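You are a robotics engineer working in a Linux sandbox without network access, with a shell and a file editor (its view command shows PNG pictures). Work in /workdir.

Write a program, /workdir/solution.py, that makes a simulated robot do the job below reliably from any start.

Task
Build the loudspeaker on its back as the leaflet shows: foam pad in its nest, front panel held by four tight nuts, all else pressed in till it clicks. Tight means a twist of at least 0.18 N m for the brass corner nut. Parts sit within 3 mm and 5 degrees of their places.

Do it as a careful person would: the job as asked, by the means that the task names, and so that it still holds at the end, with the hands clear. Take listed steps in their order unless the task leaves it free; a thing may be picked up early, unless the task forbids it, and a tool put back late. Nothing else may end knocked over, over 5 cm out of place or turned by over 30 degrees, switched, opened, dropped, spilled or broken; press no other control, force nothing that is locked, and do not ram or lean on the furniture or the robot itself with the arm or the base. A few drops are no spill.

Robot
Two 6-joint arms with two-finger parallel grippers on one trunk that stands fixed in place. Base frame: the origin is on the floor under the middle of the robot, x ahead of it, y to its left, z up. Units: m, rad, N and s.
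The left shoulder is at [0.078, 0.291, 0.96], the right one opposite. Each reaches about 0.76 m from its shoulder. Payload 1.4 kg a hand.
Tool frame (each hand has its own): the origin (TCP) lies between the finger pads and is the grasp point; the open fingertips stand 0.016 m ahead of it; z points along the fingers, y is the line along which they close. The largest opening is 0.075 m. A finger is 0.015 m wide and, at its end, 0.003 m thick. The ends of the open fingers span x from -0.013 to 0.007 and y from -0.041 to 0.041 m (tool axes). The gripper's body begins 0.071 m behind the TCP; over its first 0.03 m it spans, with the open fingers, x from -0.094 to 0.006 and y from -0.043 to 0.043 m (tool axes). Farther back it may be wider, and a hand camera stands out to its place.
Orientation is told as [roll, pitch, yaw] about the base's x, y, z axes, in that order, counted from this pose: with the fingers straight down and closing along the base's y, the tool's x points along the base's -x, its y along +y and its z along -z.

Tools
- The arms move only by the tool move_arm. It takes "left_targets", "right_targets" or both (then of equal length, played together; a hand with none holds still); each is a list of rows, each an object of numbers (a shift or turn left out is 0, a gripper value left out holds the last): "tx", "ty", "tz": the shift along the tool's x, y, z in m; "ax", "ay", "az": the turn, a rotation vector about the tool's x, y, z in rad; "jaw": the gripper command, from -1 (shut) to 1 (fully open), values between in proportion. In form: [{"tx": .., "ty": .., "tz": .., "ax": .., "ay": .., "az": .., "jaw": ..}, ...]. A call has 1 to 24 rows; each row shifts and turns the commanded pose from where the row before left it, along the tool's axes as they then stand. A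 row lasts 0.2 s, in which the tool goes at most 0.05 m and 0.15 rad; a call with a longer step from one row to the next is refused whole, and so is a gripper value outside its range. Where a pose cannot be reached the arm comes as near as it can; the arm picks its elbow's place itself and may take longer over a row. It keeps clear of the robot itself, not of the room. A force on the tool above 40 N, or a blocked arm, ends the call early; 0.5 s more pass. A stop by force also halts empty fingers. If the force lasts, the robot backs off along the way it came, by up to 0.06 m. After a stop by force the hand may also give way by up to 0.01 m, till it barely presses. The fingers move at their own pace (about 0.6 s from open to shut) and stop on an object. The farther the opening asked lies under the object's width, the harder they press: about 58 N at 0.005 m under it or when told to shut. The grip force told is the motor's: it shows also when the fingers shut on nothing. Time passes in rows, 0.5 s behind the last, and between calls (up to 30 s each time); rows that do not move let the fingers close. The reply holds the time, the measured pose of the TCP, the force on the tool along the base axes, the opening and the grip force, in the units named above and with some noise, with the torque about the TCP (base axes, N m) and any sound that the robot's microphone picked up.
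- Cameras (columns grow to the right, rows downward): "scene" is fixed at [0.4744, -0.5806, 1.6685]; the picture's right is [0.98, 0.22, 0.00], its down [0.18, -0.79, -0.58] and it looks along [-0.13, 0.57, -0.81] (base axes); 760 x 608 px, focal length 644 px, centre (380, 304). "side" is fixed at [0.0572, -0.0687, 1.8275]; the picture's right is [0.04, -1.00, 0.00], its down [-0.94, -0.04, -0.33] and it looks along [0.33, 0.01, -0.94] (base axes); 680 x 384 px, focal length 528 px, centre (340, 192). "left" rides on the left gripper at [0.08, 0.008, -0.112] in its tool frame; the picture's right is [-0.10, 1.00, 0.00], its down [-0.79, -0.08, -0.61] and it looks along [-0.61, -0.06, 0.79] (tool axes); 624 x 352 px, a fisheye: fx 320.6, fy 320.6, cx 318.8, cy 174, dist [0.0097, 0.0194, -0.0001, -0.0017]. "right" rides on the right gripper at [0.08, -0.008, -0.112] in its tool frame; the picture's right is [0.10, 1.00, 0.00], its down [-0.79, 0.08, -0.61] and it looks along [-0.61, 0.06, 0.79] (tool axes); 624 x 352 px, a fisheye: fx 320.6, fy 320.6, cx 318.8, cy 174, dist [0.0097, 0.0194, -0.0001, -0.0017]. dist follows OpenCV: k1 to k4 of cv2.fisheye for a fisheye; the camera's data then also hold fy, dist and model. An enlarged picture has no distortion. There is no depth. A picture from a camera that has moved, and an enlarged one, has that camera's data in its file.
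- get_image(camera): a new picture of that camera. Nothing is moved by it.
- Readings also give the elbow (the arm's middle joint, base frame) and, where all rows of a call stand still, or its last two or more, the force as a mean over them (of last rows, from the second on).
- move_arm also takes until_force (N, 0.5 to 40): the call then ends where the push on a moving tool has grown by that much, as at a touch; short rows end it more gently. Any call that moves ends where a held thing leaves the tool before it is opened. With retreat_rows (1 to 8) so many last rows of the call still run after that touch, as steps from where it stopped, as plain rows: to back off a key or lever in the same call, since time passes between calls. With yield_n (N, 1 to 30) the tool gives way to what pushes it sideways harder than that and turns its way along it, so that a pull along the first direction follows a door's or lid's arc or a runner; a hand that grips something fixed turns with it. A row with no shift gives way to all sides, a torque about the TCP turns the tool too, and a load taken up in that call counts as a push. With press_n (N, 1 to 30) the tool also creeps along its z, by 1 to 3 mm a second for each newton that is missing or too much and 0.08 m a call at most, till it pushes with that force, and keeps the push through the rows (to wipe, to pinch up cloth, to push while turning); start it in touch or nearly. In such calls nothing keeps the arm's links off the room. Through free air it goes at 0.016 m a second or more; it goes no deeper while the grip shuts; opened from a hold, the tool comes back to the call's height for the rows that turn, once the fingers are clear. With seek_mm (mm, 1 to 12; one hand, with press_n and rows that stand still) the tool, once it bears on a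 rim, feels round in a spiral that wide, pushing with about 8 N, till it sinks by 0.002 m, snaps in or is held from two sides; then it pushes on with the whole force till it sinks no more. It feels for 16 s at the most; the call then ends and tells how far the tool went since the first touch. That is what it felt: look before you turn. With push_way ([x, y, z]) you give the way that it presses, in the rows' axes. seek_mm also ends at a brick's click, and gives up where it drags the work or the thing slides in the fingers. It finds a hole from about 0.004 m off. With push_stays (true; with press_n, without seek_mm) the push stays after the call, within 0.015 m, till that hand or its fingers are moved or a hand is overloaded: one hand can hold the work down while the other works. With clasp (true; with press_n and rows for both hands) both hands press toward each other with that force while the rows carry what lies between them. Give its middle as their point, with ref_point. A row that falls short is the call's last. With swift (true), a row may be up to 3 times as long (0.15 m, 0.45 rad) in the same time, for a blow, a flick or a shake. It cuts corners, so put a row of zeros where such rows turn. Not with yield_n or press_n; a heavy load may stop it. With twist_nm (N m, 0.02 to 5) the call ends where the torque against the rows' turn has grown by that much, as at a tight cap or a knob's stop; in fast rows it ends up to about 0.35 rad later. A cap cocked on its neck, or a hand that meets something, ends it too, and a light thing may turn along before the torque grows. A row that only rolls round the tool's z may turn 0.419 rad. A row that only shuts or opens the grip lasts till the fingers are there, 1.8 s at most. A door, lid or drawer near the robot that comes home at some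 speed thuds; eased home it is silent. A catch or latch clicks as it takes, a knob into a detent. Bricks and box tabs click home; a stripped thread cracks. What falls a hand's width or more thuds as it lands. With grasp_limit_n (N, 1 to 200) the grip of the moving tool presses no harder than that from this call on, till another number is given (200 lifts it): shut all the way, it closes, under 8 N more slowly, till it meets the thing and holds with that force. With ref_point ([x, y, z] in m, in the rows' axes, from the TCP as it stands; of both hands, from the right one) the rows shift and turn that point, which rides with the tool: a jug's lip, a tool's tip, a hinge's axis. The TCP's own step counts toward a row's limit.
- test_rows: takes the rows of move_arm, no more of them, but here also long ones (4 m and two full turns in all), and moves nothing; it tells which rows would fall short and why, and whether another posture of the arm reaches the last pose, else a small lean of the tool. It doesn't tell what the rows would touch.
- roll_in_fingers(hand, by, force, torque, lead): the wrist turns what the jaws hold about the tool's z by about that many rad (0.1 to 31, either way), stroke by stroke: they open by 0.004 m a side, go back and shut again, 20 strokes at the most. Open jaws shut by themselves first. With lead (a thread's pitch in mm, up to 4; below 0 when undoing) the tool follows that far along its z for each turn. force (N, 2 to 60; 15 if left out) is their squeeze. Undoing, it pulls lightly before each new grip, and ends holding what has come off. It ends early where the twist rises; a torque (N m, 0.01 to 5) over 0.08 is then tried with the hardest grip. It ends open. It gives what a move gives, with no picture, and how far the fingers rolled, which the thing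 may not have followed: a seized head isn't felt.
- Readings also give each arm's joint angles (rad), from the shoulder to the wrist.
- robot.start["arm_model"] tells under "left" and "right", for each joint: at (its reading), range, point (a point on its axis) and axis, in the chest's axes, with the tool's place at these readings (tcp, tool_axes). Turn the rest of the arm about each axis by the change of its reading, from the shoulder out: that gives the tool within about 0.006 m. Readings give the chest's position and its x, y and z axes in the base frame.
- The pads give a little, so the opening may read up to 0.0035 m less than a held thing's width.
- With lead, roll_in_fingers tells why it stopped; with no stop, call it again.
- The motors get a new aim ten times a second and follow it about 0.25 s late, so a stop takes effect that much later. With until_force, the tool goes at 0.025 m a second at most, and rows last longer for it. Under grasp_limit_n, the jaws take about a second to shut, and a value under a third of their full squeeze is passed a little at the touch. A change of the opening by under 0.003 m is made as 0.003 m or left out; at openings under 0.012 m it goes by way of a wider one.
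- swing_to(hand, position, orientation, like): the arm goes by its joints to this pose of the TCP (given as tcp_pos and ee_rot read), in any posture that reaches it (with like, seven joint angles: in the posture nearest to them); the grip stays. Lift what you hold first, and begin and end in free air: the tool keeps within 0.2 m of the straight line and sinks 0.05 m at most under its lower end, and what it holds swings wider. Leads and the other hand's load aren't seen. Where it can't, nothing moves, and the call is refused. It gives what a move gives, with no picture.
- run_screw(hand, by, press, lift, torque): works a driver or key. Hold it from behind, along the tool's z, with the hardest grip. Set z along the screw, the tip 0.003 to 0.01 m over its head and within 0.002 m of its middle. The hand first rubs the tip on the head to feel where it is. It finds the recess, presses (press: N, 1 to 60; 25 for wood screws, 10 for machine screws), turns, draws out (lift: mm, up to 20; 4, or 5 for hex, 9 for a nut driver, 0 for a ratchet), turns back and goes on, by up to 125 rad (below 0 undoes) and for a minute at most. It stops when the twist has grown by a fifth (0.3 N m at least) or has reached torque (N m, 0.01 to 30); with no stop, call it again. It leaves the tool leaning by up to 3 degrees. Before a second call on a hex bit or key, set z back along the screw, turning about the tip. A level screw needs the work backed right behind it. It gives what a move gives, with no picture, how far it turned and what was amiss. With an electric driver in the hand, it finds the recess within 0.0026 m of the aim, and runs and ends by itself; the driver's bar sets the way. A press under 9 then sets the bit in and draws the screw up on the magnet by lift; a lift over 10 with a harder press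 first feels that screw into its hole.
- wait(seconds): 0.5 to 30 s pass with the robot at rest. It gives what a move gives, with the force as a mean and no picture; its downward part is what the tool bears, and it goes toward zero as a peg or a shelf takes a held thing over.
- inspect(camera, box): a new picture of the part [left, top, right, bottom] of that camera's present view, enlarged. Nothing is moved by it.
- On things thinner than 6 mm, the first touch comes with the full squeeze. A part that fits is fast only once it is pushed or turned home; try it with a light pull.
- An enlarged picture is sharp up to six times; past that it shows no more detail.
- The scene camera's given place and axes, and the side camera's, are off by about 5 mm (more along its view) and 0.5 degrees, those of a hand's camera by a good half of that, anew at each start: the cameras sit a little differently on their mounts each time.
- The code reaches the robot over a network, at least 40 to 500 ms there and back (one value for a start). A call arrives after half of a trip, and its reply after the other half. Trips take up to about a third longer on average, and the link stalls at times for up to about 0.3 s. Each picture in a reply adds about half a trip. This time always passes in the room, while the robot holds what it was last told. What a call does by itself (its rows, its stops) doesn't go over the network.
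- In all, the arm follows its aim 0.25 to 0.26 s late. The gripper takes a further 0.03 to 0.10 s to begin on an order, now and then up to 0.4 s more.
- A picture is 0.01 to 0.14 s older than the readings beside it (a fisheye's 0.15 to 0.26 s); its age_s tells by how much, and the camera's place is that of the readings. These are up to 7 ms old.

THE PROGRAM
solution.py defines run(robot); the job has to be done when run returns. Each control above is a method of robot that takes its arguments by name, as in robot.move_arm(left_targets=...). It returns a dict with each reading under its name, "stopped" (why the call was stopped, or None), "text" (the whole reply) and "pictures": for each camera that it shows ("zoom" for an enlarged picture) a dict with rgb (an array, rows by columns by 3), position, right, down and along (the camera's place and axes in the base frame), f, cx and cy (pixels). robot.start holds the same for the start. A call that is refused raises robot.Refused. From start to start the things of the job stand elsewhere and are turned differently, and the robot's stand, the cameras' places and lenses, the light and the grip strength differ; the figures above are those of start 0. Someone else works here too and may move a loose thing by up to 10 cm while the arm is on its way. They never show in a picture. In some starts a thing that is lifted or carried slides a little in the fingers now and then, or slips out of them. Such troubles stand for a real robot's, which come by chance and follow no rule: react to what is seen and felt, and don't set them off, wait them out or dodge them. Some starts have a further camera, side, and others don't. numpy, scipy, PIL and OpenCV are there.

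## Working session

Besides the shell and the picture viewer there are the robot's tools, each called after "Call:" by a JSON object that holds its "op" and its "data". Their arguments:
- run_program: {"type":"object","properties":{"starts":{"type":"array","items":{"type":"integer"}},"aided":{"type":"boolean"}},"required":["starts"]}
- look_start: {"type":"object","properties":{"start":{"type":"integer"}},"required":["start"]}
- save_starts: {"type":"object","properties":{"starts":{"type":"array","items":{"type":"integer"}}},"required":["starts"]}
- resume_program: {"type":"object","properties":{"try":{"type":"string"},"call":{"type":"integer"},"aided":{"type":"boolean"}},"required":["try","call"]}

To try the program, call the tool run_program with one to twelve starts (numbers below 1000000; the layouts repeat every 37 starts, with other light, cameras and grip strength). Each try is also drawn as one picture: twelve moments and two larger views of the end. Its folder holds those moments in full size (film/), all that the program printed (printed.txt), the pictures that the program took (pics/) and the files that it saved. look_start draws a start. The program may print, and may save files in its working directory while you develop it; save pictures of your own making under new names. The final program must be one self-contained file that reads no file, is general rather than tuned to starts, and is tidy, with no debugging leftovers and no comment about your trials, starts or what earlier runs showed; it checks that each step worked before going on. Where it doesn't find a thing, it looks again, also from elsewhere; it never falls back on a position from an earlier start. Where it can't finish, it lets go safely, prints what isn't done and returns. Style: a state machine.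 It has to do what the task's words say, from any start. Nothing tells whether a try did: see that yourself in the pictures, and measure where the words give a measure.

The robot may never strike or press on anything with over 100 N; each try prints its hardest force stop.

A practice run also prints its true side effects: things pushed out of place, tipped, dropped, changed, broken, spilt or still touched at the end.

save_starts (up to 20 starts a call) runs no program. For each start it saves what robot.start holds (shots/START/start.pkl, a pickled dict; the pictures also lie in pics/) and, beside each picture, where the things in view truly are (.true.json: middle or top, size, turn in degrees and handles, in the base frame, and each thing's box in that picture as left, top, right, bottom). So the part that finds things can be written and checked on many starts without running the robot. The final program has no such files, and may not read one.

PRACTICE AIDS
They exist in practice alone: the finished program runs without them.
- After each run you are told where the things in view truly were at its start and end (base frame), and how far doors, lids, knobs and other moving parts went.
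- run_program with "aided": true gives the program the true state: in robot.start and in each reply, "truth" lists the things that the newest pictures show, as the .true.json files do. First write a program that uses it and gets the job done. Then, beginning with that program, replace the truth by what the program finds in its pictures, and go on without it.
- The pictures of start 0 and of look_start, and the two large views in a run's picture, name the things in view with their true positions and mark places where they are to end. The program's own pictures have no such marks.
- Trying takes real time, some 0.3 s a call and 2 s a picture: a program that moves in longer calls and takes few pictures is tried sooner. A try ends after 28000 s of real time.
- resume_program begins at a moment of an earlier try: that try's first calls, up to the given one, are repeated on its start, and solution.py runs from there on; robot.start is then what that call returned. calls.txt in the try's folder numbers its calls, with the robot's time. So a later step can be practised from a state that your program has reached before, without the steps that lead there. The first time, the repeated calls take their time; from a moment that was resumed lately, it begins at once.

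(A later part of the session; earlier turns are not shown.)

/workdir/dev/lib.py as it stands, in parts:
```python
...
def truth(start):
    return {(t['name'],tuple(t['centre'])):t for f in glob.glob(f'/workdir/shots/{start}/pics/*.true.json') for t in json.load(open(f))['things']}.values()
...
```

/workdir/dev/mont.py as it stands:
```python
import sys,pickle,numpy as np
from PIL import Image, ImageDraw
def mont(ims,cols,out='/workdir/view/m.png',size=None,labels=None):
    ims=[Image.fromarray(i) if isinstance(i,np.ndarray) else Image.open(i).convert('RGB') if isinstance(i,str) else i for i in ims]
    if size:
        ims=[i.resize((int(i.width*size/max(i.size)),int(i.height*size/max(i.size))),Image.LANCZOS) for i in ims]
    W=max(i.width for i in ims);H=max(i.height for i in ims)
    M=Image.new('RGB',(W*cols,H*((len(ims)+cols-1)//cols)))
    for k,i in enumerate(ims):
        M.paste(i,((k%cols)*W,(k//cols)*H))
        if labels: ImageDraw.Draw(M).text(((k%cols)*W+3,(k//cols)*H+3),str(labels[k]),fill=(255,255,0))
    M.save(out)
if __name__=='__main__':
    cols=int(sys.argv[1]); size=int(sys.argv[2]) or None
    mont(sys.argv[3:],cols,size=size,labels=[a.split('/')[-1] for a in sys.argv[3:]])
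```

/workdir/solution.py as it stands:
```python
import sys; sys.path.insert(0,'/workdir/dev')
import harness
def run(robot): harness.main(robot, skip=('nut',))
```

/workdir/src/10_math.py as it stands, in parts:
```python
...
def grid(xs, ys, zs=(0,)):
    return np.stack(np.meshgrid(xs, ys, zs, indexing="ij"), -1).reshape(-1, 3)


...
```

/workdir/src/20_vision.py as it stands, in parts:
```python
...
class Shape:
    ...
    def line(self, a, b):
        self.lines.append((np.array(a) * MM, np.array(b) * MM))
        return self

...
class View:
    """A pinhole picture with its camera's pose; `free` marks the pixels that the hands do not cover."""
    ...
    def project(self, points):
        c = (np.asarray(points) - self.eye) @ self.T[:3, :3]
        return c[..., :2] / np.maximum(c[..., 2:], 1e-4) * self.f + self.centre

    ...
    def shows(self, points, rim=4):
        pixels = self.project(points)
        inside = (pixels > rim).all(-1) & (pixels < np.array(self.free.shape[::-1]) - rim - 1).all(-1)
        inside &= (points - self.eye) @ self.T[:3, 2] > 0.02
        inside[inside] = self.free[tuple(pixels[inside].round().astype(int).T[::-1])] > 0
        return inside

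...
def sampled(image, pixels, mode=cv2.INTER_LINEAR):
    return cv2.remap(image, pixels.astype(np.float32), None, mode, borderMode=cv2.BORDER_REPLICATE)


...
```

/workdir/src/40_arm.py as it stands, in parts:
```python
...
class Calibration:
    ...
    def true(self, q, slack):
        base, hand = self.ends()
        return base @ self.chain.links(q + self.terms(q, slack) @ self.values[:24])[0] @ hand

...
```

```bash
cd /workdir && cat dev/harness.py; cat dev/lib.py; cat build.py; ls runs | tail -20
```

```text
"""dev wrapper: logs, overlays, checkpoints."""
import lib, traceback, os, io, resource
from lib import *
G=type('G',(),{})(); G.calls=0; G.time=0; G.truth=[]; G.n=0; G.b=None; G.f=None; G.notes=[]; G.cab=None; G.depth=0
def log(*a):
    if G.f is None: G.f=open('log.txt','a')
    print(*a,file=G.f,flush=True)
def mm(v): return '['+' '.join('%.1f'%(x*1000) for x in v)+']'
def hl(T):
    h=np.degrees(np.arctan2(-T[0,1],T[1,1])); f=spin(-h*DEG)[:3,:3]@T[:3,2]; return '%.0f/%.0f/%.0f'%(h,np.degrees(np.arctan2(f[0],-f[2])),np.degrees(np.arcsin(T[2,1])))
def wrapm(cls,name):
    def deco(fn):
        old=getattr(cls,name); setattr(cls,name,lambda *a,**k: fn(old,*a,**k))
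    return deco
def save(view,parts,tag,blockers=()):
    G.n+=1; cv2.imwrite('my%03d_%s.jpg'%(G.n,tag),overlay(view,parts,blockers)[...,::-1],[cv2.IMWRITE_JPEG_QUALITY,80])
    pickle.dump(dict(png=cv2.imencode('.jpg',view.rgb,[cv2.IMWRITE_JPEG_QUALITY,97])[1],free=cv2.imencode('.png',view.free)[1],f=view.f,centre=view.centre,T=view.T,things=[(t.kind.name,t.T,t.seated) for t in G.b.scene.things],board=G.b.scene.board,index=G.b.scene.things.index(G.b.thing) if G.b.thing in G.b.scene.things else -1,truth=G.truth),open('v%03d.pkl'%G.n,'wb'))
    return '#%d'%G.n
LONG={'foam':'pad','crossover':'crossover board'}
def true_of(thing):
    """truth of the thing, relative to the estimate (both relative to the cabinet)"""
    S=G.b.scene; c=[t for t in G.truth if t['name'].endswith(LONG.get(thing.kind.name,thing.kind.name))]
    if not c or G.cab is None: return ''
    off=S.board[:3,3]-np.r_[G.cab0[:2],.7705]
    t=min(c,key=lambda t:np.linalg.norm(t['centre']+off-thing.middle))
    return 'true-est %s yaw %s tilt %s'%(mm(t['centre']+off-thing.middle),t['yaw'],t['tilt'])+' rel.cab %s'%mm(np.array(t['centre'])-np.r_[G.cab['centre'][:2],.7705])
@wrapm(Link,'__call__')
def _(old,self,control,**k):
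    r=old(self,control,**k); G.calls+=1; G.time=r.get('time',G.time)
    if r.get('pictures') and 'truth' in r:
        G.truth=r['truth']; G.cab=([t for t in G.truth if 'cabinet' in t['name']] or [G.cab])[0]
    extra=[l for l in r['text'].split('\n') if not l.startswith(('left','right','chest','time'))] if control in('move_arm','swing_to','wait') else []
    if extra: log('      !',G.calls,' | '.join(extra)[:260])
    return r
@wrapm(Arm,'look')
def _(old,self,*a,**k):
    G.view=old(self,*a,**k); return G.view
@wrapm(Arm,'learn_from')
def _(old,self,view,marks):
    T=view.T; ok=old(self,view,marks); log('   cal',self.side,ok,mm(gap(T,view.T))); return ok
@wrapm(Arm,'find_fingers')
def _(old,self,views):
    ok=old(self,views); log('   fingers',self.side,ok,mm(gap(np.eye(4),self.grip_frame))); return ok
@wrapm(Arm,'trim')
def _(old,self,point,goal,within,R=None,**k):
    c=G.calls; e=moved(self.T,point)-goal; old(self,point,goal,within,R,**k); log('   trim',hl(self.T),mm(e),'->',mm(moved(self.T,point)-goal),G.calls-c,'calls')
def rel(arm,point): return mm(moved(arm.T,point)-G.seat[:3,3])
@wrapm(Arm,'lower')
def _(old,self,point,depth): old(self,point,depth); log('   lower',rel(self,point))
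@wrapm(Arm,'rub')
def _(old,self,point,move,angle,force):
    p=rel(self,point); old(self,point,move,angle,force); log('   rub',p,mm(move[:2]),'->',rel(self,point),'Fz',self.force[2])
@wrapm(Arm,'push')
def _(old,self,point,force): old(self,point,force); log('   push',force,rel(self,point),self.force)
@wrapm(Arm,'set_opening')
def _(old,self,o,**k): old(self,o,**k); log('   jaw %.0f -> %.1f'%(o*1000,self.opening*1000))
@wrapm(Arm,'play')
def _(old,self,*a,**k):
    try: old(self,*a,**k)
    finally:
        if 'twist_nm' in k or 'then' in k: log('   %s'%('turn %.2f'%k['twist_nm'] if 'twist_nm' in k else 'back'),hl(self.T),rel(self,np.array([0,0,.011])),'w %.1f'%(self.opening*1000),'F',self.force,'Mz',self.torque[2],'lag',mm(self.aim-self.q))
def wrapf(name):
    def deco(fn):
        old=getattr(lib,name); setattr(lib,name,lambda *a,**k: fn(old,*a,**k))
    return deco
@wrapf('fit')
def _(old,*a,**k): G.fit=old(*a,**k); return G.fit
@wrapf('find_board')
def _(old,*a): r=old(*a); log('   board %.2f'%r[0],None if r[1] is None else (r[1][:3,3]*1000,np.degrees(yaw_of(r[1])))); return r
@wrapf('search')
def _(old,views,scene,kind,*a):
    r=old(views,scene,kind,*a); log('   search',kind.name,len(views),*['%.2f%s'%(s,mm(moved(inv(scene.board)@T,kind.middle))) for T,s in r[:6]]); return r
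@wrapf('likeness')
def _(old,*a): G.colour=old(*a); return G.colour
@wrapf('silver_end')
def _(old,*a): r=old(*a); log('   silver %.2f'%r); return r
@wrapf('track')
def _(old,view,thing,blockers,*a):
    r=old(view,thing,blockers,*a); G.track=r; return r
@wrapf('refine')
def _(old,*a,**k): G.refine=old(*a,**k); return G.refine
@wrapm(Bench,'note')
def _(old,self,thing,found,view):
    T=thing.T@shift(thing.kind.middle); ok=old(self,thing,found,view); d=gap(T,thing.T@shift(thing.kind.middle))
    log('   see',thing.kind.name,self.arm.side[0],hl(self.arm.T),'%.2f'%found.score,'col %.2f'%G.colour[0],'moved',mm(d[:3]),'%.1fdeg'%np.degrees(np.linalg.norm(d[3:])),'tilt %.0f'%np.degrees(tilt_of(thing.T)),true_of(thing),save(view,[(thing.kind.shape,found.T)],thing.kind.name,self.scene.parts(thing))); return ok
@wrapm(Bench,'sight_held')
def _(old,self,arm):
    H=arm.H@shift(arm.held.kind.middle); old(self,arm); log('   held %.2f'%G.track.score,mm(gap(H,arm.H@shift(arm.held.kind.middle))),'w %.1f'%(arm.opening*1000),true_of(arm.held),save(G.view,[arm.held.part],'held'))
@wrapm(Bench,'sight_cabinet')
def _(old,self,arm,point):
    T0=self.scene.cabinet.T; parts=[t.part for t in self.scene.assembly]
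    try: T=old(self,arm,point)
    except Trouble: log('   cabinet FAILED %.2f'%G.fit.score,save(G.view,parts,'cabfail')); raise
    m=T@inv(T0); log('   cabinet %.2f/%d'%(G.fit.score,G.fit.count),mm(moved(m,point)-point),mm(rotvec(m[:3,:3])),'total',mm(gap(self.scene.board,T)[[0,1,5]]),save(G.view,[(s,m@P) for s,P in parts],'cab',self.scene.parts(*self.scene.assembly))); return T
@wrapm(Builder,'sight_seat')
def _(old,self,arm): G.seat=old(self,arm); return G.seat
@wrapm(Builder,'sight_nut')
def _(old,self):
    new=self.step.stroke is None
    try: seat,h=old(self)
    except Lost: log('   nut FAILED %.2f'%G.refine.score,save(G.view,[self.thing.part],'nutfail')); raise
    k=self.step.stroke
    if new: log('   stroke',k.arm.side,np.degrees(k[1:]).round())
    log('   nut %.2f height %.1f'%(G.refine.score,h*1000),true_of(self.thing),save(G.view,[(self.thing.kind.shape,G.refine.T)],'nut')); return seat,h
@wrapm(Builder,'work_in')
def _(old,self,seat,height):
    old(self,seat,height); log('   in',rel(self.move.arm,self.move.arm.H[:3,3]))
@wrapm(Builder,'plan')
def _(old,self):
    s=old(self); m=self.move
    if s is State.PICK: log('   plan',self.thing.kind.name,m.arm.side,'%.1f'%m.cost,'final' if self.final else 'relay to '+mm((inv(self.scene.board)@m.place.T)[:3,3]),hl(m.pick.T),hl(m.place.T),'G',mm(m.G[:3,3]),'open',mm([m.pick.opening,m.place.opening]))
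    else: log('   plan failed',self.trouble); G.notes.append(self.step.name+':noway')
    return s
class Out(pickle.Pickler):
    def persistent_id(s,o):
        if o is G.b.bench.link: return 'link'
        if o is G.b.bench.fixed: return 'fixed'
        if o is G.b.bench.kinds: return 'kinds'
        if isinstance(o,Kind): return o.name
def checkpoint(state):
    if not os.path.exists('fixed.pkl'): pickle.dump(G.b.bench.fixed,open('fixed.pkl','wb'))
    t,G.b.trouble=G.b.trouble,G.b.trouble if isinstance(G.b.trouble,Trouble) else None
    open('index.txt','a').write('%.3f %s/ck%04d.pkl\n'%(G.time,os.getcwd(),G.calls))
    Out(open('ck%04d.pkl'%G.calls,'wb')).dump(dict(b=G.b,state=state.name,calls=G.calls,time=G.time,clicks=G.b.bench.link.clicks,cab0=G.cab0,cab=G.cab,n=G.n)); G.b.trouble=t
def restore(path,robot):
    link=Link(robot) if robot else None; kinds=make_kinds(); u=pickle.Unpickler(open(path,'rb'))
    known=dict(kinds,link=link,kinds=kinds,fixed=pickle.load(open(os.path.dirname(path)+'/fixed.pkl','rb'))); u.persistent_load=known.get
    d=u.load(); G.b=d['b']; G.calls=d['calls']; G.time=d['time']; G.cab0=d['cab0']; G.cab=d['cab']; G.n=d['n']; G.seat=G.b.seat if G.b.steps and G.b.scene else np.eye(4); G.colour=[0]
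    if link: link.clicks=d['clicks']
    return State[d['state']]
@wrapm(Builder,'enter')
def _(old,self,state):
    if G.stop(self,state): G.stop=lambda *a:False; state=State.FINISH
    log('%s %s call %d t %.0f cpu %.0f'%(state.name,self.step.name if self.steps else '',G.calls,G.time,time.process_time())); checkpoint(state)
    if state is State.SEARCH: G.notes.append(self.step.name+':search')
    try: return old(self,state)
    except Exception as e:
        log('   TROUBLE',repr(e) if isinstance(e,Trouble) else ' / '.join('%s:%d'%(f.name,f.lineno) for f in traceback.extract_tb(e.__traceback__) if 'harness' not in f.filename)+' '+repr(e)); G.notes.append('%s:%s:%s'%(self.step.name if self.steps else '',state.name,type(e).__name__))
        if not isinstance(e,Trouble) or len(G.notes)>G.limit: G.stop=lambda *a:True
        raise
lib.print=log
def main(robot,skip=(),stop=lambda b,s:False,resume=None,limit=6):
    G.stop=stop; G.limit=limit
    if robot.start['time']>0:
        path=[l.split()[1] for f in glob.glob('/workdir/runs/%s*/index.txt'%resume) for l in open(f) if abs(float(l.split()[0])-robot.start['time'])<.011][-1]
        state=restore(path,robot); log('RESUMED',path)
    else:
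        G.b=Builder(robot); state=State.SURVEY; G.cab=([t for t in robot.start.get('truth',[]) if 'cabinet' in t['name']] or [None])[0]; G.cab0=G.cab and G.cab['centre']; G.colour=[0]
    if skip:
        @wrapm(Builder,'choose')
        def _(old,self):
            while self.steps and self.step.name in skip: self.steps.pop(0)
            return old(self)
    G.b.run(state)
    print('left:',[s.name for s in G.b.steps],'t %.0f cpu %.0f mem %.0f'%(G.time,time.process_time(),resource.getrusage(0).ru_maxrss/1024),*G.notes[:12])
import glob,pickle,time,json,sys
sys.path.insert(0,'/workdir/dev')
for _f in sorted(glob.glob('/workdir/src/[0-8]*.py')):
    exec(compile(open(_f).read(),_f,'exec'))
np.set_printoptions(linewidth=200,suppress=True,precision=2)
from mont import mont
def overlay(v,parts,blockers=(),up=1,col=(255,0,255),img=None):
    if img is None:
        img=v.rgb.copy(); e=cv2.morphologyEx(v.free,cv2.MORPH_GRADIENT,np.ones((2,2),np.uint8))>0; img[e]=(0,255,255)
        img=cv2.resize(img,None,fx=up,fy=up,interpolation=cv2.INTER_CUBIC)
    for u in outline_in(v,parts,blockers,np.zeros(3))[0]:
        cv2.circle(img,tuple((((u+.5)*up-.5)*16).round().astype(int).tolist()),14*up,col,-1,cv2.LINE_AA,4)
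    return img
def dumpv(v): return dict(rgb=v.rgb,f=v.f,centre=v.centre,T=v.T,free=v.free)
def loadv(d):
    v=View.__new__(View); v.__dict__.update(d); v.blurred={}; return v
def truth(start):
    return {(t['name'],tuple(t['centre'])):t for f in glob.glob(f'/workdir/shots/{start}/pics/*.true.json') for t in json.load(open(f))['things']}.values()
def radial(arm,p,lean,dh=0,bank=0):
    d=np.asarray(p)-arm.chain.base
    return pose(leaning(np.arctan2(d[1],d[0])+dh*DEG,lean*DEG,bank*DEG),p)
import glob
text = "".join(open(f).read() for f in sorted(glob.glob("/workdir/src/*.py")))
open("/workdir/solution.py", "w").write(text)
print(len(text.splitlines()), "lines")
020_start2
021_start2
022_start2
023_start2
024_start0
024_start1
024_start10
024_start11
024_start2
024_start3
024_start4
024_start5
024_start6
024_start7
024_start8
024_start9
025_start2
025_start3
026_start2
026_start3
```

```bash
cd /workdir && grep -n "" runs/026_start2/log.txt | wc -l; grep -n "^[A-Z]" runs/026_start2/log.txt | cut -c1-50 | tr '\n' ';' | cut -c1-3000; echo; tail -62 runs/026_start2/log.txt | cut -c1-210
```

```text
263
1:SURVEY crossover call 0 t 0 cpu 0;32:CHOOSE crossover call 52 t 78 cpu 29;33:LOOK crossover call 52 t 78 cpu 29;35:PLAN crossover call 54 t 109 cpu 29;37:PICK crossover call 54 t 109 cpu 29;42:INSERT crossover call 62 t 124 cpu 30;58:CHECK crossover call 88 t 168 cpu 30;59:CHOOSE capacitor call 88 t 168 cpu 30;60:LOOK capacitor call 88 t 168 cpu 30;65:PLAN capacitor call 96 t 185 cpu 31;67:PICK capacitor call 96 t 185 cpu 32;74:SET_DOWN capacitor call 107 t 204 cpu 32;77:LOOK capacitor call 116 t 220 cpu 32;81:PLAN capacitor call 122 t 232 cpu 33;83:PICK capacitor call 122 t 232 cpu 33;90:INSERT capacitor call 129 t 242 cpu 34;108:CHECK capacitor call 153 t 281 cpu 34;109:CHOOSE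 foam call 153 t 281 cpu 34;110:LOOK foam call 153 t 281 cpu 34;113:SEARCH foam call 159 t 292 cpu 34;115:CHOOSE foam call 164 t 304 cpu 36;116:LOOK foam call 164 t 304 cpu 36;118:PLAN foam call 166 t 307 cpu 36;120:PICK foam call 166 t 307 cpu 36;122:PLAN foam call 170 t 315 cpu 37;124:PICK foam call 170 t 315 cpu 37;129:INSERT foam call 177 t 327 cpu 37;140:CHECK foam call 194 t 351 cpu 37;143:PRESS foam call 199 t 358 cpu 37;148:CHECK foam call 209 t 375 cpu 37;151:PRESS foam call 214 t 381 cpu 38;156:CHECK foam call 227 t 404 cpu 38;159:PRESS foam call 232 t 410 cpu 38;164:CHECK foam call 244 t 431 cpu 38;167:PLAN foam call 249 t 437 cpu 39;169:LOOK foam call 249 t 437 cpu 39;171:PLAN foam call 253 t 444 cpu 39;173:CHOOSE foam call 253 t 444 cpu 39;174:LOOK foam call 253 t 444 cpu 39;177:SEARCH foam call 262 t 465 cpu 40;184:CHOOSE foam call 312 t 541 cpu 56;185:LOOK foam call 312 t 541 cpu 56;187:PLAN foam call 315 t 564 cpu 56;189:PICK foam call 315 t 564 cpu 56;194:INSERT foam call 324 t 579 cpu 57;206:CHECK foam call 344 t 606 cpu 57;209:CHOOSE panel call 349 t 612 cpu 57;210:LOOK panel call 349 t 612 cpu 57;212:PLAN panel call 353 t 620 cpu 57;214:PICK panel call 353 t 620 cpu 57;219:INSERT panel call 362 t 635 cpu 57;238:CHECK panel call 390 t 677 cpu 58;241:PRESS panel call 394 t 684 cpu 59;244:RECOVER panel call 397 t 692 cpu 59;247:CHECK panel call 401 t 699 cpu 59;250:PRESS panel call 404 t 703 cpu 59;253:RECOVER panel call 407 t 710 cpu 60;256:CHECK panel call 411 t 718 cpu 60;259:PRESS panel call 414 t 722 cpu 60;262:FINISH panel call 417 t 729 cpu 61;263:Not done: panel, nut, nut, nut, nut, tube, tub;

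   in [2.6 -2.3 0.7]
   in [1.1 0.4 -1.6]
   push 3 [-0.6 0.5 -5.2] [0.7 0.7 3.8]
   jaw 61 -> 60.9
CHECK foam call 344 t 606 cpu 57
   cabinet 0.68/457 [-0.7 -0.5 0.5] [-3.1 1.9 -5.5] total [-0.4 -1.3 -0.2] #52
   see foam l -0/-1/0 0.74 col 0.18 moved [0.1 -1.4 1.0] 0.4deg tilt 1 true-est [-1.6 2.6 3.0] yaw 90.0 tilt 0 rel.cab [-47.0 -1.0 23.5] #53
CHOOSE panel call 349 t 612 cpu 57
LOOK panel call 349 t 612 cpu 57
   see panel l 90/-10/0 0.89 col 0.18 moved [-0.0 -0.0 -0.0] 0.0deg tilt 0 true-est [-1.4 1.3 -0.1] yaw -90.0 tilt 0 rel.cab [0.0 177.0 18.5] #54
PLAN panel call 353 t 620 cpu 57
   plan panel left 2.3 final -0/15/0 -0/15/0 G [-38.5 56.5 10.5] open [49.0 49.0]
PICK panel call 353 t 620 cpu 57
   see panel l -0/15/0 0.88 col 0.18 moved [-1.6 0.4 -0.5] 0.1deg tilt 0 true-est [0.3 0.9 0.4] yaw -90.0 tilt 0 rel.cab [0.0 177.0 18.5] #55
   trim -1/15/-0 [-1.0 2.0 -0.3] -> [-0.2 0.4 0.5] 1 calls
   jaw 0 -> 26.2
   see panel l -1/15/-0 0.86 col 0.18 moved [1.0 -0.5 0.8] 0.4deg tilt 0 true-est [-0.7 1.7 0.6] yaw -90.0 tilt 0 rel.cab [0.0 177.0 19.5] #56
INSERT panel call 362 t 635 cpu 57
   held 0.81 [0.3 0.1 0.5 -1.9 1.3 2.1] w 26.2 true-est [-0.5 0.2 1.9] yaw -90.0 tilt 0 rel.cab [-3.0 -3.0 127.5] #57
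   cabinet 0.15/140 [-0.5 2.2 -0.1] [1.0 0.2 4.3] total [-1.0 0.9 4.1] #58
   held 0.81 [0.0 -0.1 -0.4 0.6 -2.5 -0.5] w 26.2 true-est [0.5 1.4 1.3] yaw -90.0 tilt 0 rel.cab [-2.0 -1.0 117.5] #59
   cabinet 0.51/123 [0.2 -0.9 0.2] [-0.4 0.6 0.5] total [-0.8 0.1 4.6] #60
   trim -0/15/1 [-2.1 -1.4 4.0] -> [-0.0 0.4 0.2] 5 calls
   lower [0.2 1.0 22.0]
   rub [0.2 1.0 22.0] [-0.5 -2.1] -> [-2.0 -2.2 21.0] Fz -1.3
   rub [-2.0 -2.2 21.0] [2.2 3.6] -> [-0.8 0.8 19.0] Fz -0.7
   rub [-0.8 0.8 19.0] [1.5 -2.5] -> [-1.5 -1.6 15.9] Fz -1.5
   in [-1.5 -1.6 15.9]
   rub [-0.8 -0.5 6.1] [1.9 1.2] -> [-0.4 0.6 6.0] Fz 1.3
   rub [-0.4 0.6 6.0] [0.2 -1.4] -> [-1.6 -2.2 6.1] Fz 2.9
   rub [-1.6 -2.2 6.1] [2.6 2.3] -> [-0.3 0.5 5.8] Fz 2.1
   rub [-0.3 0.5 5.8] [2.0 0.4] -> [0.2 1.3 5.8] Fz 2.5
   rub [0.2 1.3 5.8] [-1.9 -2.4] -> [-1.0 -1.9 1.7] Fz 0.7
   in [-1.0 -1.9 1.7]
   push 3 [-0.6 -0.5 0.4] [ 1.2 -1.2  1.9]
   jaw 49 -> 49.0
CHECK panel call 390 t 677 cpu 58
   cabinet 0.59/79 [-0.0 -1.1 -2.2] [-2.1 1.0 12.0] total [-0.9 -1.2 16.5] #61
   see panel l -149/-10/0 0.84 col 0.18 moved [1.9 1.2 -1.1] 0.8deg tilt 0 true-est [-1.0 2.0 0.2] yaw -90.0 tilt 0 rel.cab [0.0 1.0 89.5] #62
PRESS panel call 394 t 684 cpu 59
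   cabinet FAILED 0.23 #63
   TROUBLE Trouble('the cabinet is not where it was')
RECOVER panel call 397 t 692 cpu 59
panel: the cabinet is not where it was
   jaw 52 -> 52.2
CHECK panel call 401 t 699 cpu 59
   cabinet 0.59/78 [0.5 0.7 -0.8] [-0.2 -0.4 0.7] total [-0.4 -0.6 17.2] #64
   see panel l -150/-10/-0 0.84 col 0.18 moved [0.4 0.6 0.6] 0.1deg tilt 0 true-est [-1.3 1.5 -0.4] yaw -90.0 tilt 0 rel.cab [0.0 1.0 89.5] #65
PRESS panel call 404 t 703 cpu 59
   cabinet FAILED 0.14 #66
   TROUBLE Trouble('the cabinet is not where it was')
RECOVER panel call 407 t 710 cpu 60
panel: the cabinet is not where it was
   jaw 52 -> 52.2
CHECK panel call 411 t 718 cpu 60
   cabinet 0.61/77 [-0.2 -0.2 -1.1] [-0.4 -0.2 -0.1] total [-0.6 -0.8 17.2] #67
   see panel l -150/-10/-0 0.84 col 0.18 moved [-0.2 -0.2 -0.1] 0.1deg tilt 0 true-est [-1.2 1.7 -0.3] yaw -90.0 tilt 0 rel.cab [0.0 1.0 89.5] #68
PRESS panel call 414 t 722 cpu 60
   cabinet FAILED 0.13 #69
   TROUBLE Trouble('the cabinet is not where it was')
FINISH panel call 417 t 729 cpu 61
Not done: panel, nut, nut, nut, nut, tube, tube, tweeter, woofer, ring (the cabinet is not where it was)
```

```bash
cd /workdir && cat dev/mont.py; cat dev/d24.py | head -30; cd runs/026_start2; ls my0{13,21,22,43,44,53,58,60,61,62,63}*
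```

```text
import sys,pickle,numpy as np
from PIL import Image, ImageDraw
def mont(ims,cols,out='/workdir/view/m.png',size=None,labels=None):
    ims=[Image.fromarray(i) if isinstance(i,np.ndarray) else Image.open(i).convert('RGB') if isinstance(i,str) else i for i in ims]
    if size:
        ims=[i.resize((int(i.width*size/max(i.size)),int(i.height*size/max(i.size))),Image.LANCZOS) for i in ims]
    W=max(i.width for i in ims);H=max(i.height for i in ims)
    M=Image.new('RGB',(W*cols,H*((len(ims)+cols-1)//cols)))
    for k,i in enumerate(ims):
        M.paste(i,((k%cols)*W,(k//cols)*H))
        if labels: ImageDraw.Draw(M).text(((k%cols)*W+3,(k//cols)*H+3),str(labels[k]),fill=(255,255,0))
    M.save(out)
if __name__=='__main__':
    cols=int(sys.argv[1]); size=int(sys.argv[2]) or None
    mont(sys.argv[3:],cols,size=size,labels=[a.split('/')[-1] for a in sys.argv[3:]])
from lib import *
def unpack(d):
    v=View.__new__(View); v.rgb=cv2.imdecode(d['png'],cv2.IMREAD_COLOR); v.free=cv2.imdecode(d['free'],cv2.IMREAD_GRAYSCALE); v.f=d['f']; v.centre=d['centre']; v.T=d['T'].copy(); v.blurred={}; return v
def data(s): return pickle.load(open(glob.glob(f'/workdir/runs/024_start{s}/data.pkl')[0],'rb'))
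my013_capacitor.jpg
my021_foam.jpg
my022_foam.jpg
my043_foam.jpg
my044_foam.jpg
my053_foam.jpg
my058_cab.jpg
my060_cab.jpg
my061_cab.jpg
my062_panel.jpg
my063_cabfail.jpg
```

```bash
cd /workdir && sed -n 32,400p runs/026_start3/log.txt | cut -c1-200 | sed -e 's/ rel.cab \[[^]]*\]//' | head -150
```

```text
   search nut 26 0.70[-102.6 -105.9 3.2] 0.70[-102.4 -170.9 4.7] 0.66[-104.2 -305.5 0.5] 0.25[276.4 250.7 2.3]
CHOOSE crossover call 54 t 72 cpu 28
LOOK crossover call 54 t 72 cpu 28
   see crossover l -75/-10/-0 0.58 col 0.10 moved [-0.3 -0.5 0.2] 0.2deg tilt 0 true-est [-3.7 -0.1 0.4] yaw -125.0 tilt 0 #1
PLAN crossover call 56 t 101 cpu 29
   plan crossover left 3.2 final 24/20/0 59/20/0 G [-3.9 9.2 30.9] open [50.0 39.0]
PICK crossover call 56 t 101 cpu 29
   see crossover l 24/20/0 0.63 col 0.10 moved [-0.4 -0.1 -0.1] 0.2deg tilt 0 true-est [-3.3 0.1 0.5] yaw -125.0 tilt 0 #2
   trim 25/20/1 [-0.8 -0.6 0.2] -> [-0.8 -0.6 0.2] 0 calls
   jaw 0 -> 27.8
   see crossover l 25/20/0 0.64 col 0.10 moved [-0.4 -0.2 -0.1] 0.4deg tilt 0 true-est [-2.9 0.1 0.6] yaw -125.0 tilt 0 #3
INSERT crossover call 65 t 116 cpu 29
   held 0.49 [0.1 -0.1 -0.2 3.6 1.7 0.6] w 27.8 true-est [-0.1 0.6 1.4] yaw -90.0 tilt 1 #4
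   cabinet 0.66/85 [-0.2 -0.0 -0.2] [3.6 -0.8 0.7] total [-0.2 -0.0 0.7] #5
   held 0.53 [0.0 -0.0 -0.2 1.6 2.2 0.7] w 27.8 true-est [0.6 0.9 1.2] yaw -90.0 tilt 1 #6
   cabinet 0.69/75 [-0.3 -0.7 -0.4] [-0.5 -0.8 -2.8] total [-0.5 -0.6 -2.1] #7
   trim 60/20/0 [0.5 -1.3 6.2] -> [-0.8 1.1 -0.8] 6 calls
   lower [0.6 1.3 2.8]
   rub [0.6 1.3 2.8] [-1.1 -2.4] -> [-0.7 -0.4 0.7] Fz 1.4
   in [-0.7 -0.4 0.7]
   in [0.5 -0.2 0.7]
   push 4 [-1.4 -0.3 0.0] [ 0.2 -0.7  3.9]
   push 9 [-1.8 0.2 -1.3] [ 0.3 -0.1  9.2]
   push 15 [-3.2 -0.3 -2.6] [ 2.6 -1.5 16.2]
      ! 86 heard: snap
   push 21 [-4.1 0.3 -5.8] [ 1.  -0.8 22.5]
   jaw 39 -> 38.7
CHECK crossover call 90 t 151 cpu 29
CHOOSE capacitor call 90 t 151 cpu 29
LOOK capacitor call 90 t 151 cpu 29
   silver 0.00
   see capacitor l 30/-10/0 0.56 col 0.37 moved [0.6 -0.4 -0.7] 0.3deg tilt 90 true-est [-1.1 -1.7 1.1] yaw -30.0 tilt 90 #8
   silver -0.77
   see capacitor l -105/26/-0 0.45 col 0.48 moved [2.2 2.2 -0.1] 179.1deg tilt 87 true-est [-3.2 -3.9 1.2] yaw -30.0 tilt 90 #9
PLAN capacitor call 98 t 167 cpu 30
   plan capacitor left 3.6 relay to [-20.0 446.7 9.2] -120/22/0 90/25/0 G [11.7 0.0 19.3] open [27.0 38.0]
PICK capacitor call 98 t 167 cpu 34
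   silver 0.71
   see capacitor l -119/22/0 0.46 col 0.48 moved [-0.5 -1.4 0.3] 0.8deg tilt 87 true-est [-2.7 -2.6 0.9] yaw -30.0 tilt 90 #10
   trim -120/22/-0 [0.3 -0.7 -0.5] -> [0.3 -0.7 -0.5] 0 calls
   jaw 0 -> 14.6
   silver 0.81
   see capacitor l -120/22/-0 0.42 col 0.48 moved [-0.4 0.2 0.0] 0.4deg tilt 87 true-est [-1.0 -3.3 0.9] yaw -29.0 tilt 90 #11
SET_DOWN capacitor call 107 t 183 cpu 34
   held 0.58 [0.2 -0.6 0.4 8.9 -1.1 19.3] w 14.6 true-est [-4.4 1.5 -1.1] yaw -172.0 tilt 92 #12
   jaw 38 -> 38.5
LOOK capacitor call 117 t 201 cpu 35
   silver 0.00
   see capacitor l -60/-10/0 0.65 col 0.50 moved [-0.6 0.5 -1.8] 1.5deg tilt 90 true-est [-4.4 0.2 0.2] yaw -178.0 tilt 90 #13
PLAN capacitor call 121 t 210 cpu 35
   plan capacitor left 1.0 relay to [-27.8 457.7 7.5] 92/0/0 -45/0/0 G [10.0 0.0 27.0] open [38.0 38.0]
PICK capacitor call 121 t 210 cpu 39
   silver 0.00
   see capacitor l 91/0/-0 0.67 col 0.50 moved [-0.1 -0.6 -0.1] 0.8deg tilt 90 true-est [-4.4 0.9 0.3] yaw -178.0 tilt 90 #14
   trim 91/0/0 [0.4 -0.2 0.5] -> [0.4 -0.2 0.5] 0 calls
   jaw 0 -> 14.6
   silver 0.52
   see capacitor l 91/0/-0 0.72 col 0.50 moved [0.0 1.1 0.3] 2.3deg tilt 92 true-est [-3.4 -0.3 -0.1] yaw -179.0 tilt 90 #15
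SET_DOWN capacitor call 130 t 229 cpu 39
   held 0.83 [-1.2 -0.4 1.3 1.7 -30.3 -26.3] w 14.6 true-est [-5.1 2.0 1.4] yaw 45.0 tilt 89 #16
   jaw 38 -> 38.5
LOOK capacitor call 139 t 244 cpu 39
   silver 0.00
   see capacitor l -60/-10/-0 0.53 col 0.55 moved [-1.6 1.4 0.3] 0.4deg tilt 90 true-est [-3.5 0.9 -0.3] yaw 46.0 tilt 90 #17
PLAN capacitor call 141 t 246 cpu 39
   plan capacitor left 4.7 relay to [15.0 458.5 12.6] -45/45/0 120/-45/0 G [9.9 0.0 23.1] open [38.0 38.0]
PICK capacitor call 141 t 246 cpu 41
   silver 0.89
   see capacitor l -45/45/0 0.56 col 0.55 moved [-0.4 0.2 -0.3] 0.5deg tilt 90 true-est [-3.1 0.7 -0.0] yaw 46.0 tilt 90 #18
   trim -46/45/0 [-0.6 0.7 -1.0] -> [-0.6 0.7 -1.0] 0 calls
   jaw 0 -> 14.6
   silver 0.97
   see capacitor l -46/45/0 0.62 col 0.55 moved [0.2 -0.3 0.2] 0.7deg tilt 90 true-est [-3.2 1.0 -0.2] yaw 45.0 tilt 90 #19
SET_DOWN capacitor call 150 t 261 cpu 41
   held 0.96 [0.1 -0.1 0.1 -1.4 -68.1 -0.3] w 14.6 true-est [-2.8 -0.5 1.4] yaw 135.0 tilt 1 #20
   jaw 38 -> 38.4
LOOK capacitor call 159 t 278 cpu 41
   see capacitor l -60/-10/0 0.00 col 0.00 moved [0.0 0.0 0.0] 0.0deg tilt 1 true-est [7.2 -32.2 -19.5] yaw -164.0 tilt 90 #21
   see capacitor l 29/8/-0 0.00 col 0.00 moved [0.0 0.0 0.0] 0.0deg tilt 1 true-est [7.2 -32.2 -19.5] yaw -164.0 tilt 90 #22
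SEARCH capacitor call 165 t 291 cpu 42
   search capacitor 2 0.66[31.2 419.5 -2.4]
CHOOSE capacitor call 170 t 302 cpu 42
LOOK capacitor call 170 t 302 cpu 42
   silver 0.00
   see capacitor l 105/-10/0 0.70 col 0.55 moved [0.2 0.1 0.2] 0.4deg tilt 90 true-est [-4.1 0.7 -0.3] yaw -164.0 tilt 90 #23
   silver 0.62
   see capacitor l 105/17/-0 0.67 col 0.61 moved [-0.1 -0.2 0.1] 0.1deg tilt 90 true-est [-3.9 0.9 -0.4] yaw -164.0 tilt 90 #24
PLAN capacitor call 174 t 306 cpu 43
   plan capacitor left 5.1 relay to [14.7 459.0 21.7] 105/40/0 120/-50/0 G [10.5 0.0 32.2] open [38.0 38.0]
PICK capacitor call 174 t 306 cpu 44
   silver 0.85
   see capacitor l 105/40/-0 0.58 col 0.61 moved [0.8 -0.8 -0.5] 0.2deg tilt 91 true-est [-4.7 1.7 0.1] yaw -164.0 tilt 90 #25
   trim 105/41/-0 [-0.8 0.7 -0.3] -> [-0.8 0.7 -0.3] 0 calls
   jaw 0 -> 15.0
   see capacitor l 105/41/0 0.00 col 0.61 moved [0.0 0.0 0.0] 0.0deg tilt 91 true-est [-3.8 2.0 0.1] yaw -164.0 tilt 90 #26
SET_DOWN capacitor call 181 t 317 cpu 44
   held 0.90 [0.7 0.0 -0.2 -0.3 2.3 -0.3] w 15.0 true-est [-2.3 0.1 -0.5] yaw 146.0 tilt 0 #27
   jaw 38 -> 38.0
LOOK capacitor call 190 t 332 cpu 45
   see capacitor l -60/-10/0 0.00 col 0.01 moved [0.0 0.0 0.0] 0.0deg tilt 1 true-est [-1.9 -1.6 -8.5] yaw 147.0 tilt 0 #28
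   silver 0.95
   see capacitor l 30/8/-0 0.52 col 0.17 moved [5.7 -2.0 -7.1] 17.9deg tilt 18 true-est [-7.6 0.4 -1.3] yaw 147.0 tilt 0 #29
PLAN capacitor call 196 t 346 cpu 45
   plan capacitor left 3.1 final 31/38/-1 -76/20/0 G [-7.9 0.0 35.9] open [38.0 38.0]
PICK capacitor call 196 t 346 cpu 46
   silver 0.71
   see capacitor l 31/38/-1 0.53 col 0.17 moved [-2.0 -0.1 -1.0] 1.0deg tilt 17 true-est [-5.6 0.5 -0.3] yaw 147.0 tilt 0 #30
   trim 31/37/-1 [1.1 1.2 -1.3] -> [0.6 -0.1 -1.1] 1 calls
   jaw 0 -> 15.1
   silver 0.00
   see capacitor l 31/37/-1 0.44 col 0.17 moved [-3.4 -2.3 0.7] 4.3deg tilt 13 true-est [-1.6 2.3 0.0] yaw 146.0 tilt 0 #31
      ! 204 stopped in row 7 (left hand): the held thing left the tool; the commanded pose is now the measured one
   TROUBLE Stopped('stopped in row 7 (left hand): the held thing left the tool; the commanded pose is now the measured one')
RECOVER capacitor call 204 t 357 cpu 46
capacitor: stopped in row 7 (left hand): the held thing left the tool; the commanded pose is now the measured one
   jaw 12 -> 12.0
LOOK capacitor call 209 t 363 cpu 46
   see capacitor l -60/-10/0 0.00 col 0.00 moved [0.0 0.0 0.0] 0.0deg tilt 13 true-est [25.7 -36.2 -9.2] yaw -148.0 tilt 90 #32
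   see capacitor l 30/8/-0 0.00 col 0.00 moved [0.0 0.0 0.0] 0.0deg tilt 13 true-est [25.7 -36.2 -9.2] yaw -148.0 tilt 90 #33
SEARCH capacitor call 213 t 371 cpu 46
   search woofer 26 0.80[80.1 -160.2 32.5] 0.28[95.2 -141.0 40.8]
   search ring 26 0.61[77.5 -301.2 4.9]
   search foam 26 0.75[76.0 325.5 12.7] 0.56[95.9 325.7 12.5] 0.55[60.4 341.1 13.0] 0.44[80.3 348.1 17.1]
   search tweeter 26 0.75[-38.1 -106.2 15.0]
   search tube 26 0.65[-76.9 -219.2 8.7] 0.60[-60.8 -349.6 13.9] 0.47[73.1 121.8 45.0] 0.43[-48.5 127.3 35.3] 0.43[-50.2 232.2 37.9]
   search capacitor 26 0.68[51.5 413.5 -1.3]
   search nut 26 0.69[-104.2 -246.5 0.8] 0.68[-104.2 -305.9 -0.8] 0.65[-101.5 -171.0 2.6] 0.63[-103.4 -105.6 4.7] 0.15[275.1 218.1 -0.5]
CHOOSE capacitor call 261 t 432 cpu 61
LOOK capacitor call 261 t 432 cpu 61
   silver 0.00
   see capacitor l -75/-10/-0 0.63 col 0.41 moved [0.7 -0.6 -1.3] 3.6deg tilt 90 true-est [-3.9 0.5 0.1] yaw -148.0 tilt 90 #34
   silver 0.03
   see capacitor l -45/26/-0 0.82 col 0.37 moved [-0.7 0.6 0.1] 0.4deg tilt 90 true-est [-3.2 -0.1 0.1] yaw -148.0 tilt 90 #35
   silver 0.57
   see capacitor l 105/17/-0 0.74 col 0.59 moved [0.6 -1.5 0.4] 0.6deg tilt 90 true-est [-3.8 1.4 -0.4] yaw -148.0 tilt 90 #36
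PLAN capacitor call 271 t 466 cpu 62
   plan capacitor left 1.2 relay to [-16.4 446.5 7.5] 121/0/0 -45/0/0 G [10.0 0.0 11.0] open [38.0 38.0]
PICK capacitor call 271 t 466 cpu 65
   silver 0.00
   see capacitor l 121/0/0 0.66 col 0.59 moved [-0.2 -0.2 -0.9] 1.7deg tilt 92 true-est [-3.6 1.6 0.6] yaw -148.0 tilt 90 #37
   trim 122/1/0 [-2.0 0.8 -0.6] -> [-0.9 -0.6 0.5] 3 calls
   jaw 0 -> 14.7
   silver 0.00
   see capacitor l 122/1/1 0.62 col 0.59 moved [-0.5 0.8 0.2] 0.6deg tilt 93 true-est [-3.3 -0.0 0.3] yaw -142.0 tilt 92 #38
SET_DOWN capacitor call 281 t 483 cpu 66
   held 0.68 [-0.2 -0.1 -0.3 0.1 -13.9 -2.8] w 14.6 true-est [-4.5 0.6 0.6] yaw 47.0 tilt 90 #39
   jaw 38 -> 38.5
LOOK capacitor call 290 t 499 cpu 66
   silver 0.00
   see capacitor l -60/-10/-0 0.56 col 0.51 moved [-1.0 -0.2 0.2] 0.4deg tilt 90 true-est [-3.3 0.3 -0.2] yaw 46.0 tilt 90 #40
```

```bash
cd /workdir && sed -n 151,162p runs/026_start3/calls.txt | cut -c1-200; python3 dev/mont.py 4 330 runs/026_start3/my0{20,21,22,27,28,29,30,31}_*.jpg
```

```text
151 262.5 s move_arm
152 267.5 s move_arm
153 269.6 s move_arm
154 269.7 s inspect
155 271.4 s move_arm
156 273.2 s move_arm
157 274.5 s move_arm
158 275.5 s move_arm
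159 277.5 s move_arm
160 279.3 s move_arm
161 284.8 s move_arm
162 286.8 s move_arm
```

View /workdir/view/m.png

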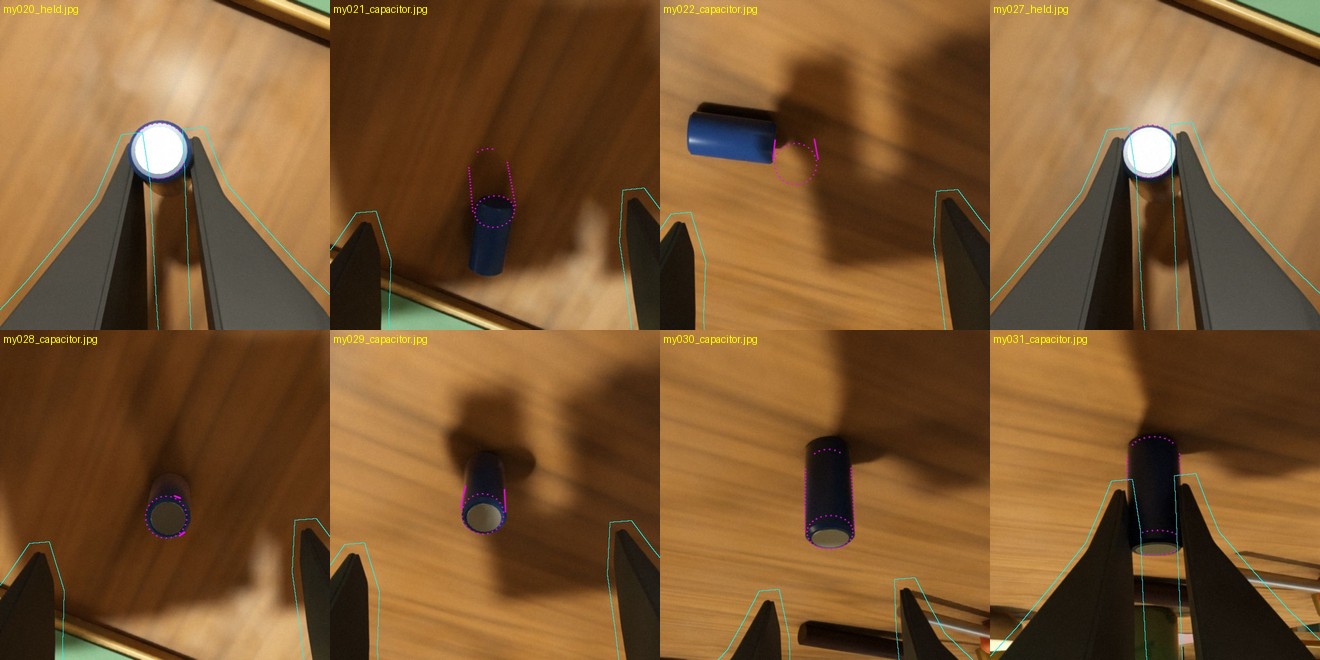

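```bash
cd /workdir && python3 dev/mont.py 3 640 shots/{3,2,5,7,9,12}/pics/000_scene.png; python3 - <<'E'
import json,glob,collections
names=collections.Counter()
for s in range(20):
    seen={(t['name'],tuple(t['centre'])) for f in glob.glob(f'/workdir/shots/{s}/pics/*.true.json') for t in json.load(open(f))['things']}
    for n,c in seen: names[n]+=1
print(names)
E
```

```text
Counter({'brass corner nut': 80, 'grey port tube': 40, 'woofer': 20, 'green crossover board': 20, 'silver trim ring': 20, 'yellow foam pad': 20, 'speaker cabinet': 20, 'blue capacitor': 20, 'tweeter': 20, 'cream front panel': 20, 'speaker work board': 20, 'loudspeaker leaflet': 8, 'lighter trigger': 1, 'coffee pot': 1})
```

View /workdir/view/m.png

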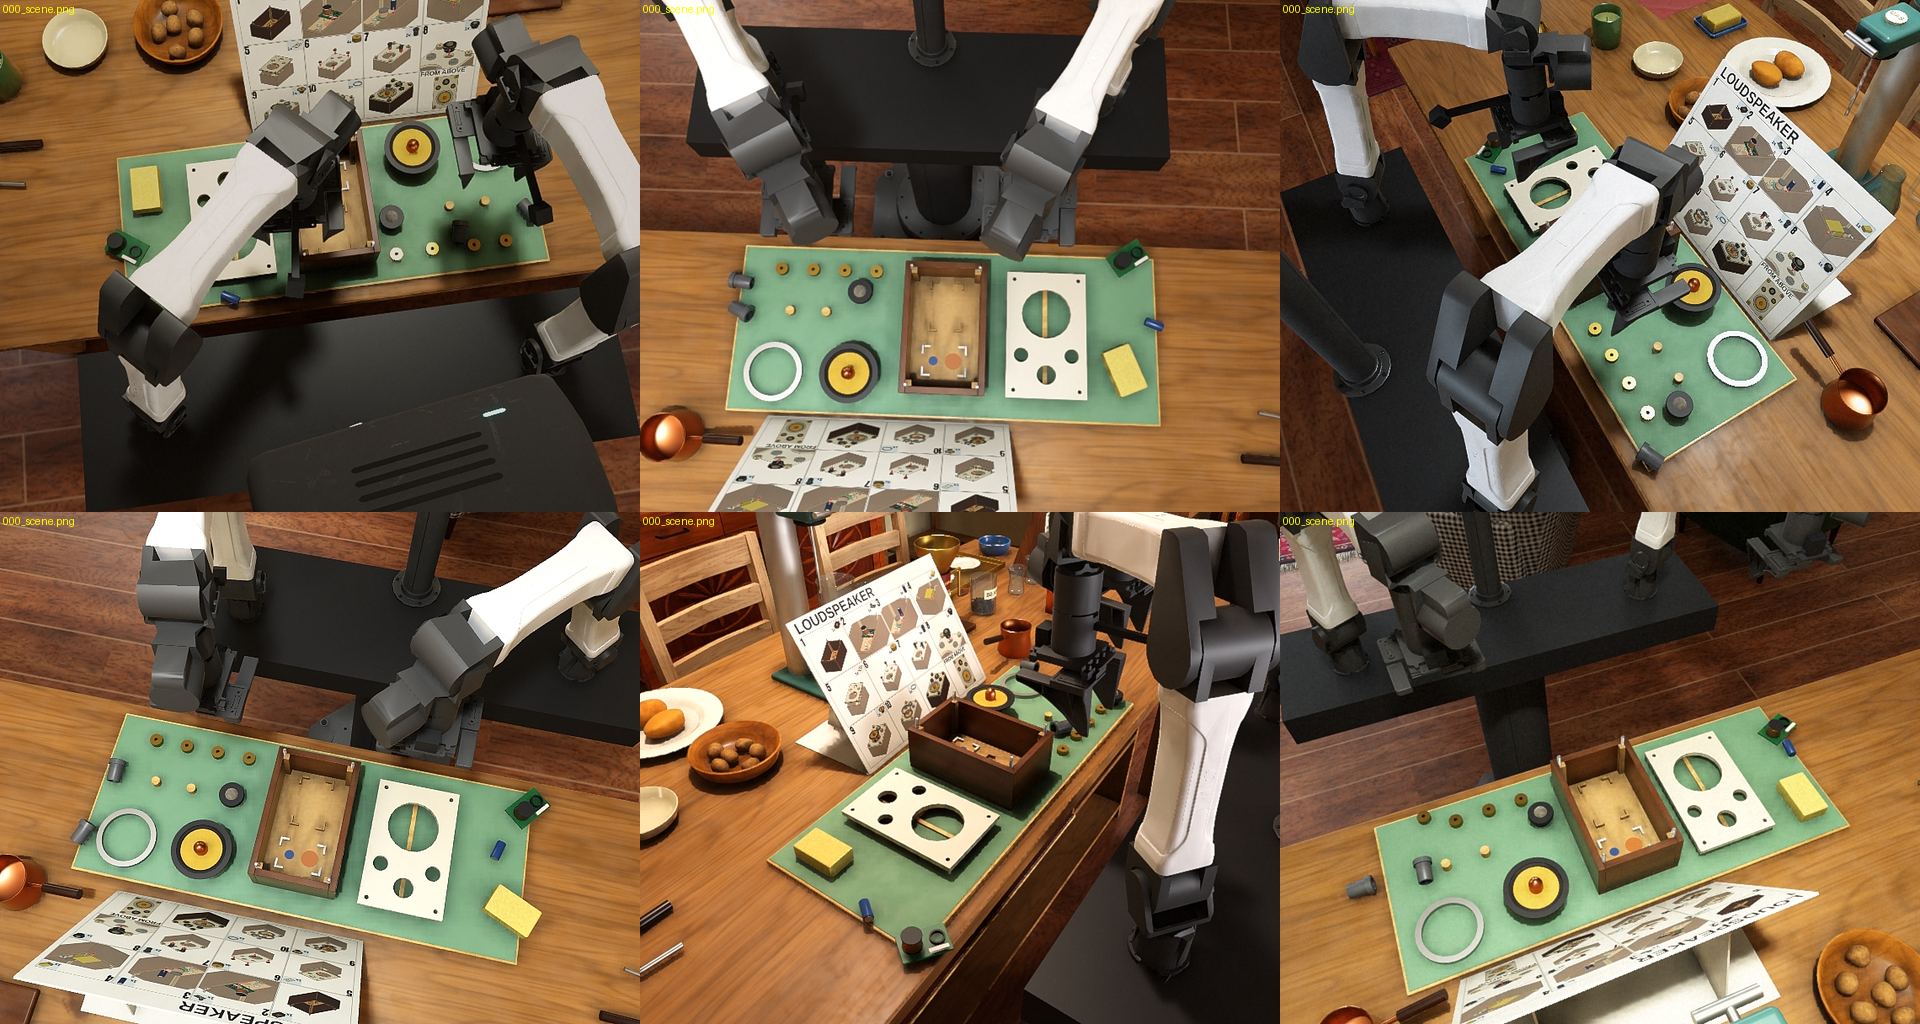

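```bash
cd /workdir && cat > dev/r1.py <<'E'
from lib import *
ims=[]
for s in range(20):
    st=pickle.load(open(f'/workdir/shots/{s}/start.pkl','rb'))
    c=[t for t in truth(s) if t['name']=='speaker cabinet'][0]['centre']
    g=grid(np.arange(.35,-.2,-.002),np.arange(.8,-.8,-.002))+[c[0],c[1],.765]
    out=np.zeros((275,800,3),np.uint8)
    for n in ('left','right','side','scene'):
        if n in st['pictures'] and n in('side','scene'):
            v=View(st['pictures'][n]); ok=v.shows(g).reshape(275,800); p=v.project(g).reshape(275,800,2)
            out[ok]=sampled(v.rgb,p)[ok]
    for y in (-500,500): cv2.line(out,(400-y//2,0),(400-y//2,275),(255,0,255))
    ims.append(out)
    for t in truth(s):
        if t['name'] in('lighter trigger','coffee pot'): print(s,t['name'],np.array(t['centre'])-[c[0],c[1],.77],t.get('size'))
mont([ims[i] for i in (0,1,2,3,4,5,7,8,11,12)],2,labels=(0,1,2,3,4,5,7,8,11,12))
E
cd dev && python3 r1.py
```

```text
16 lighter trigger [0.14 0.66 0.02] None
18 coffee pot [ 0.19 -0.41  0.04] [0.179, 0.085, 0.09]
```

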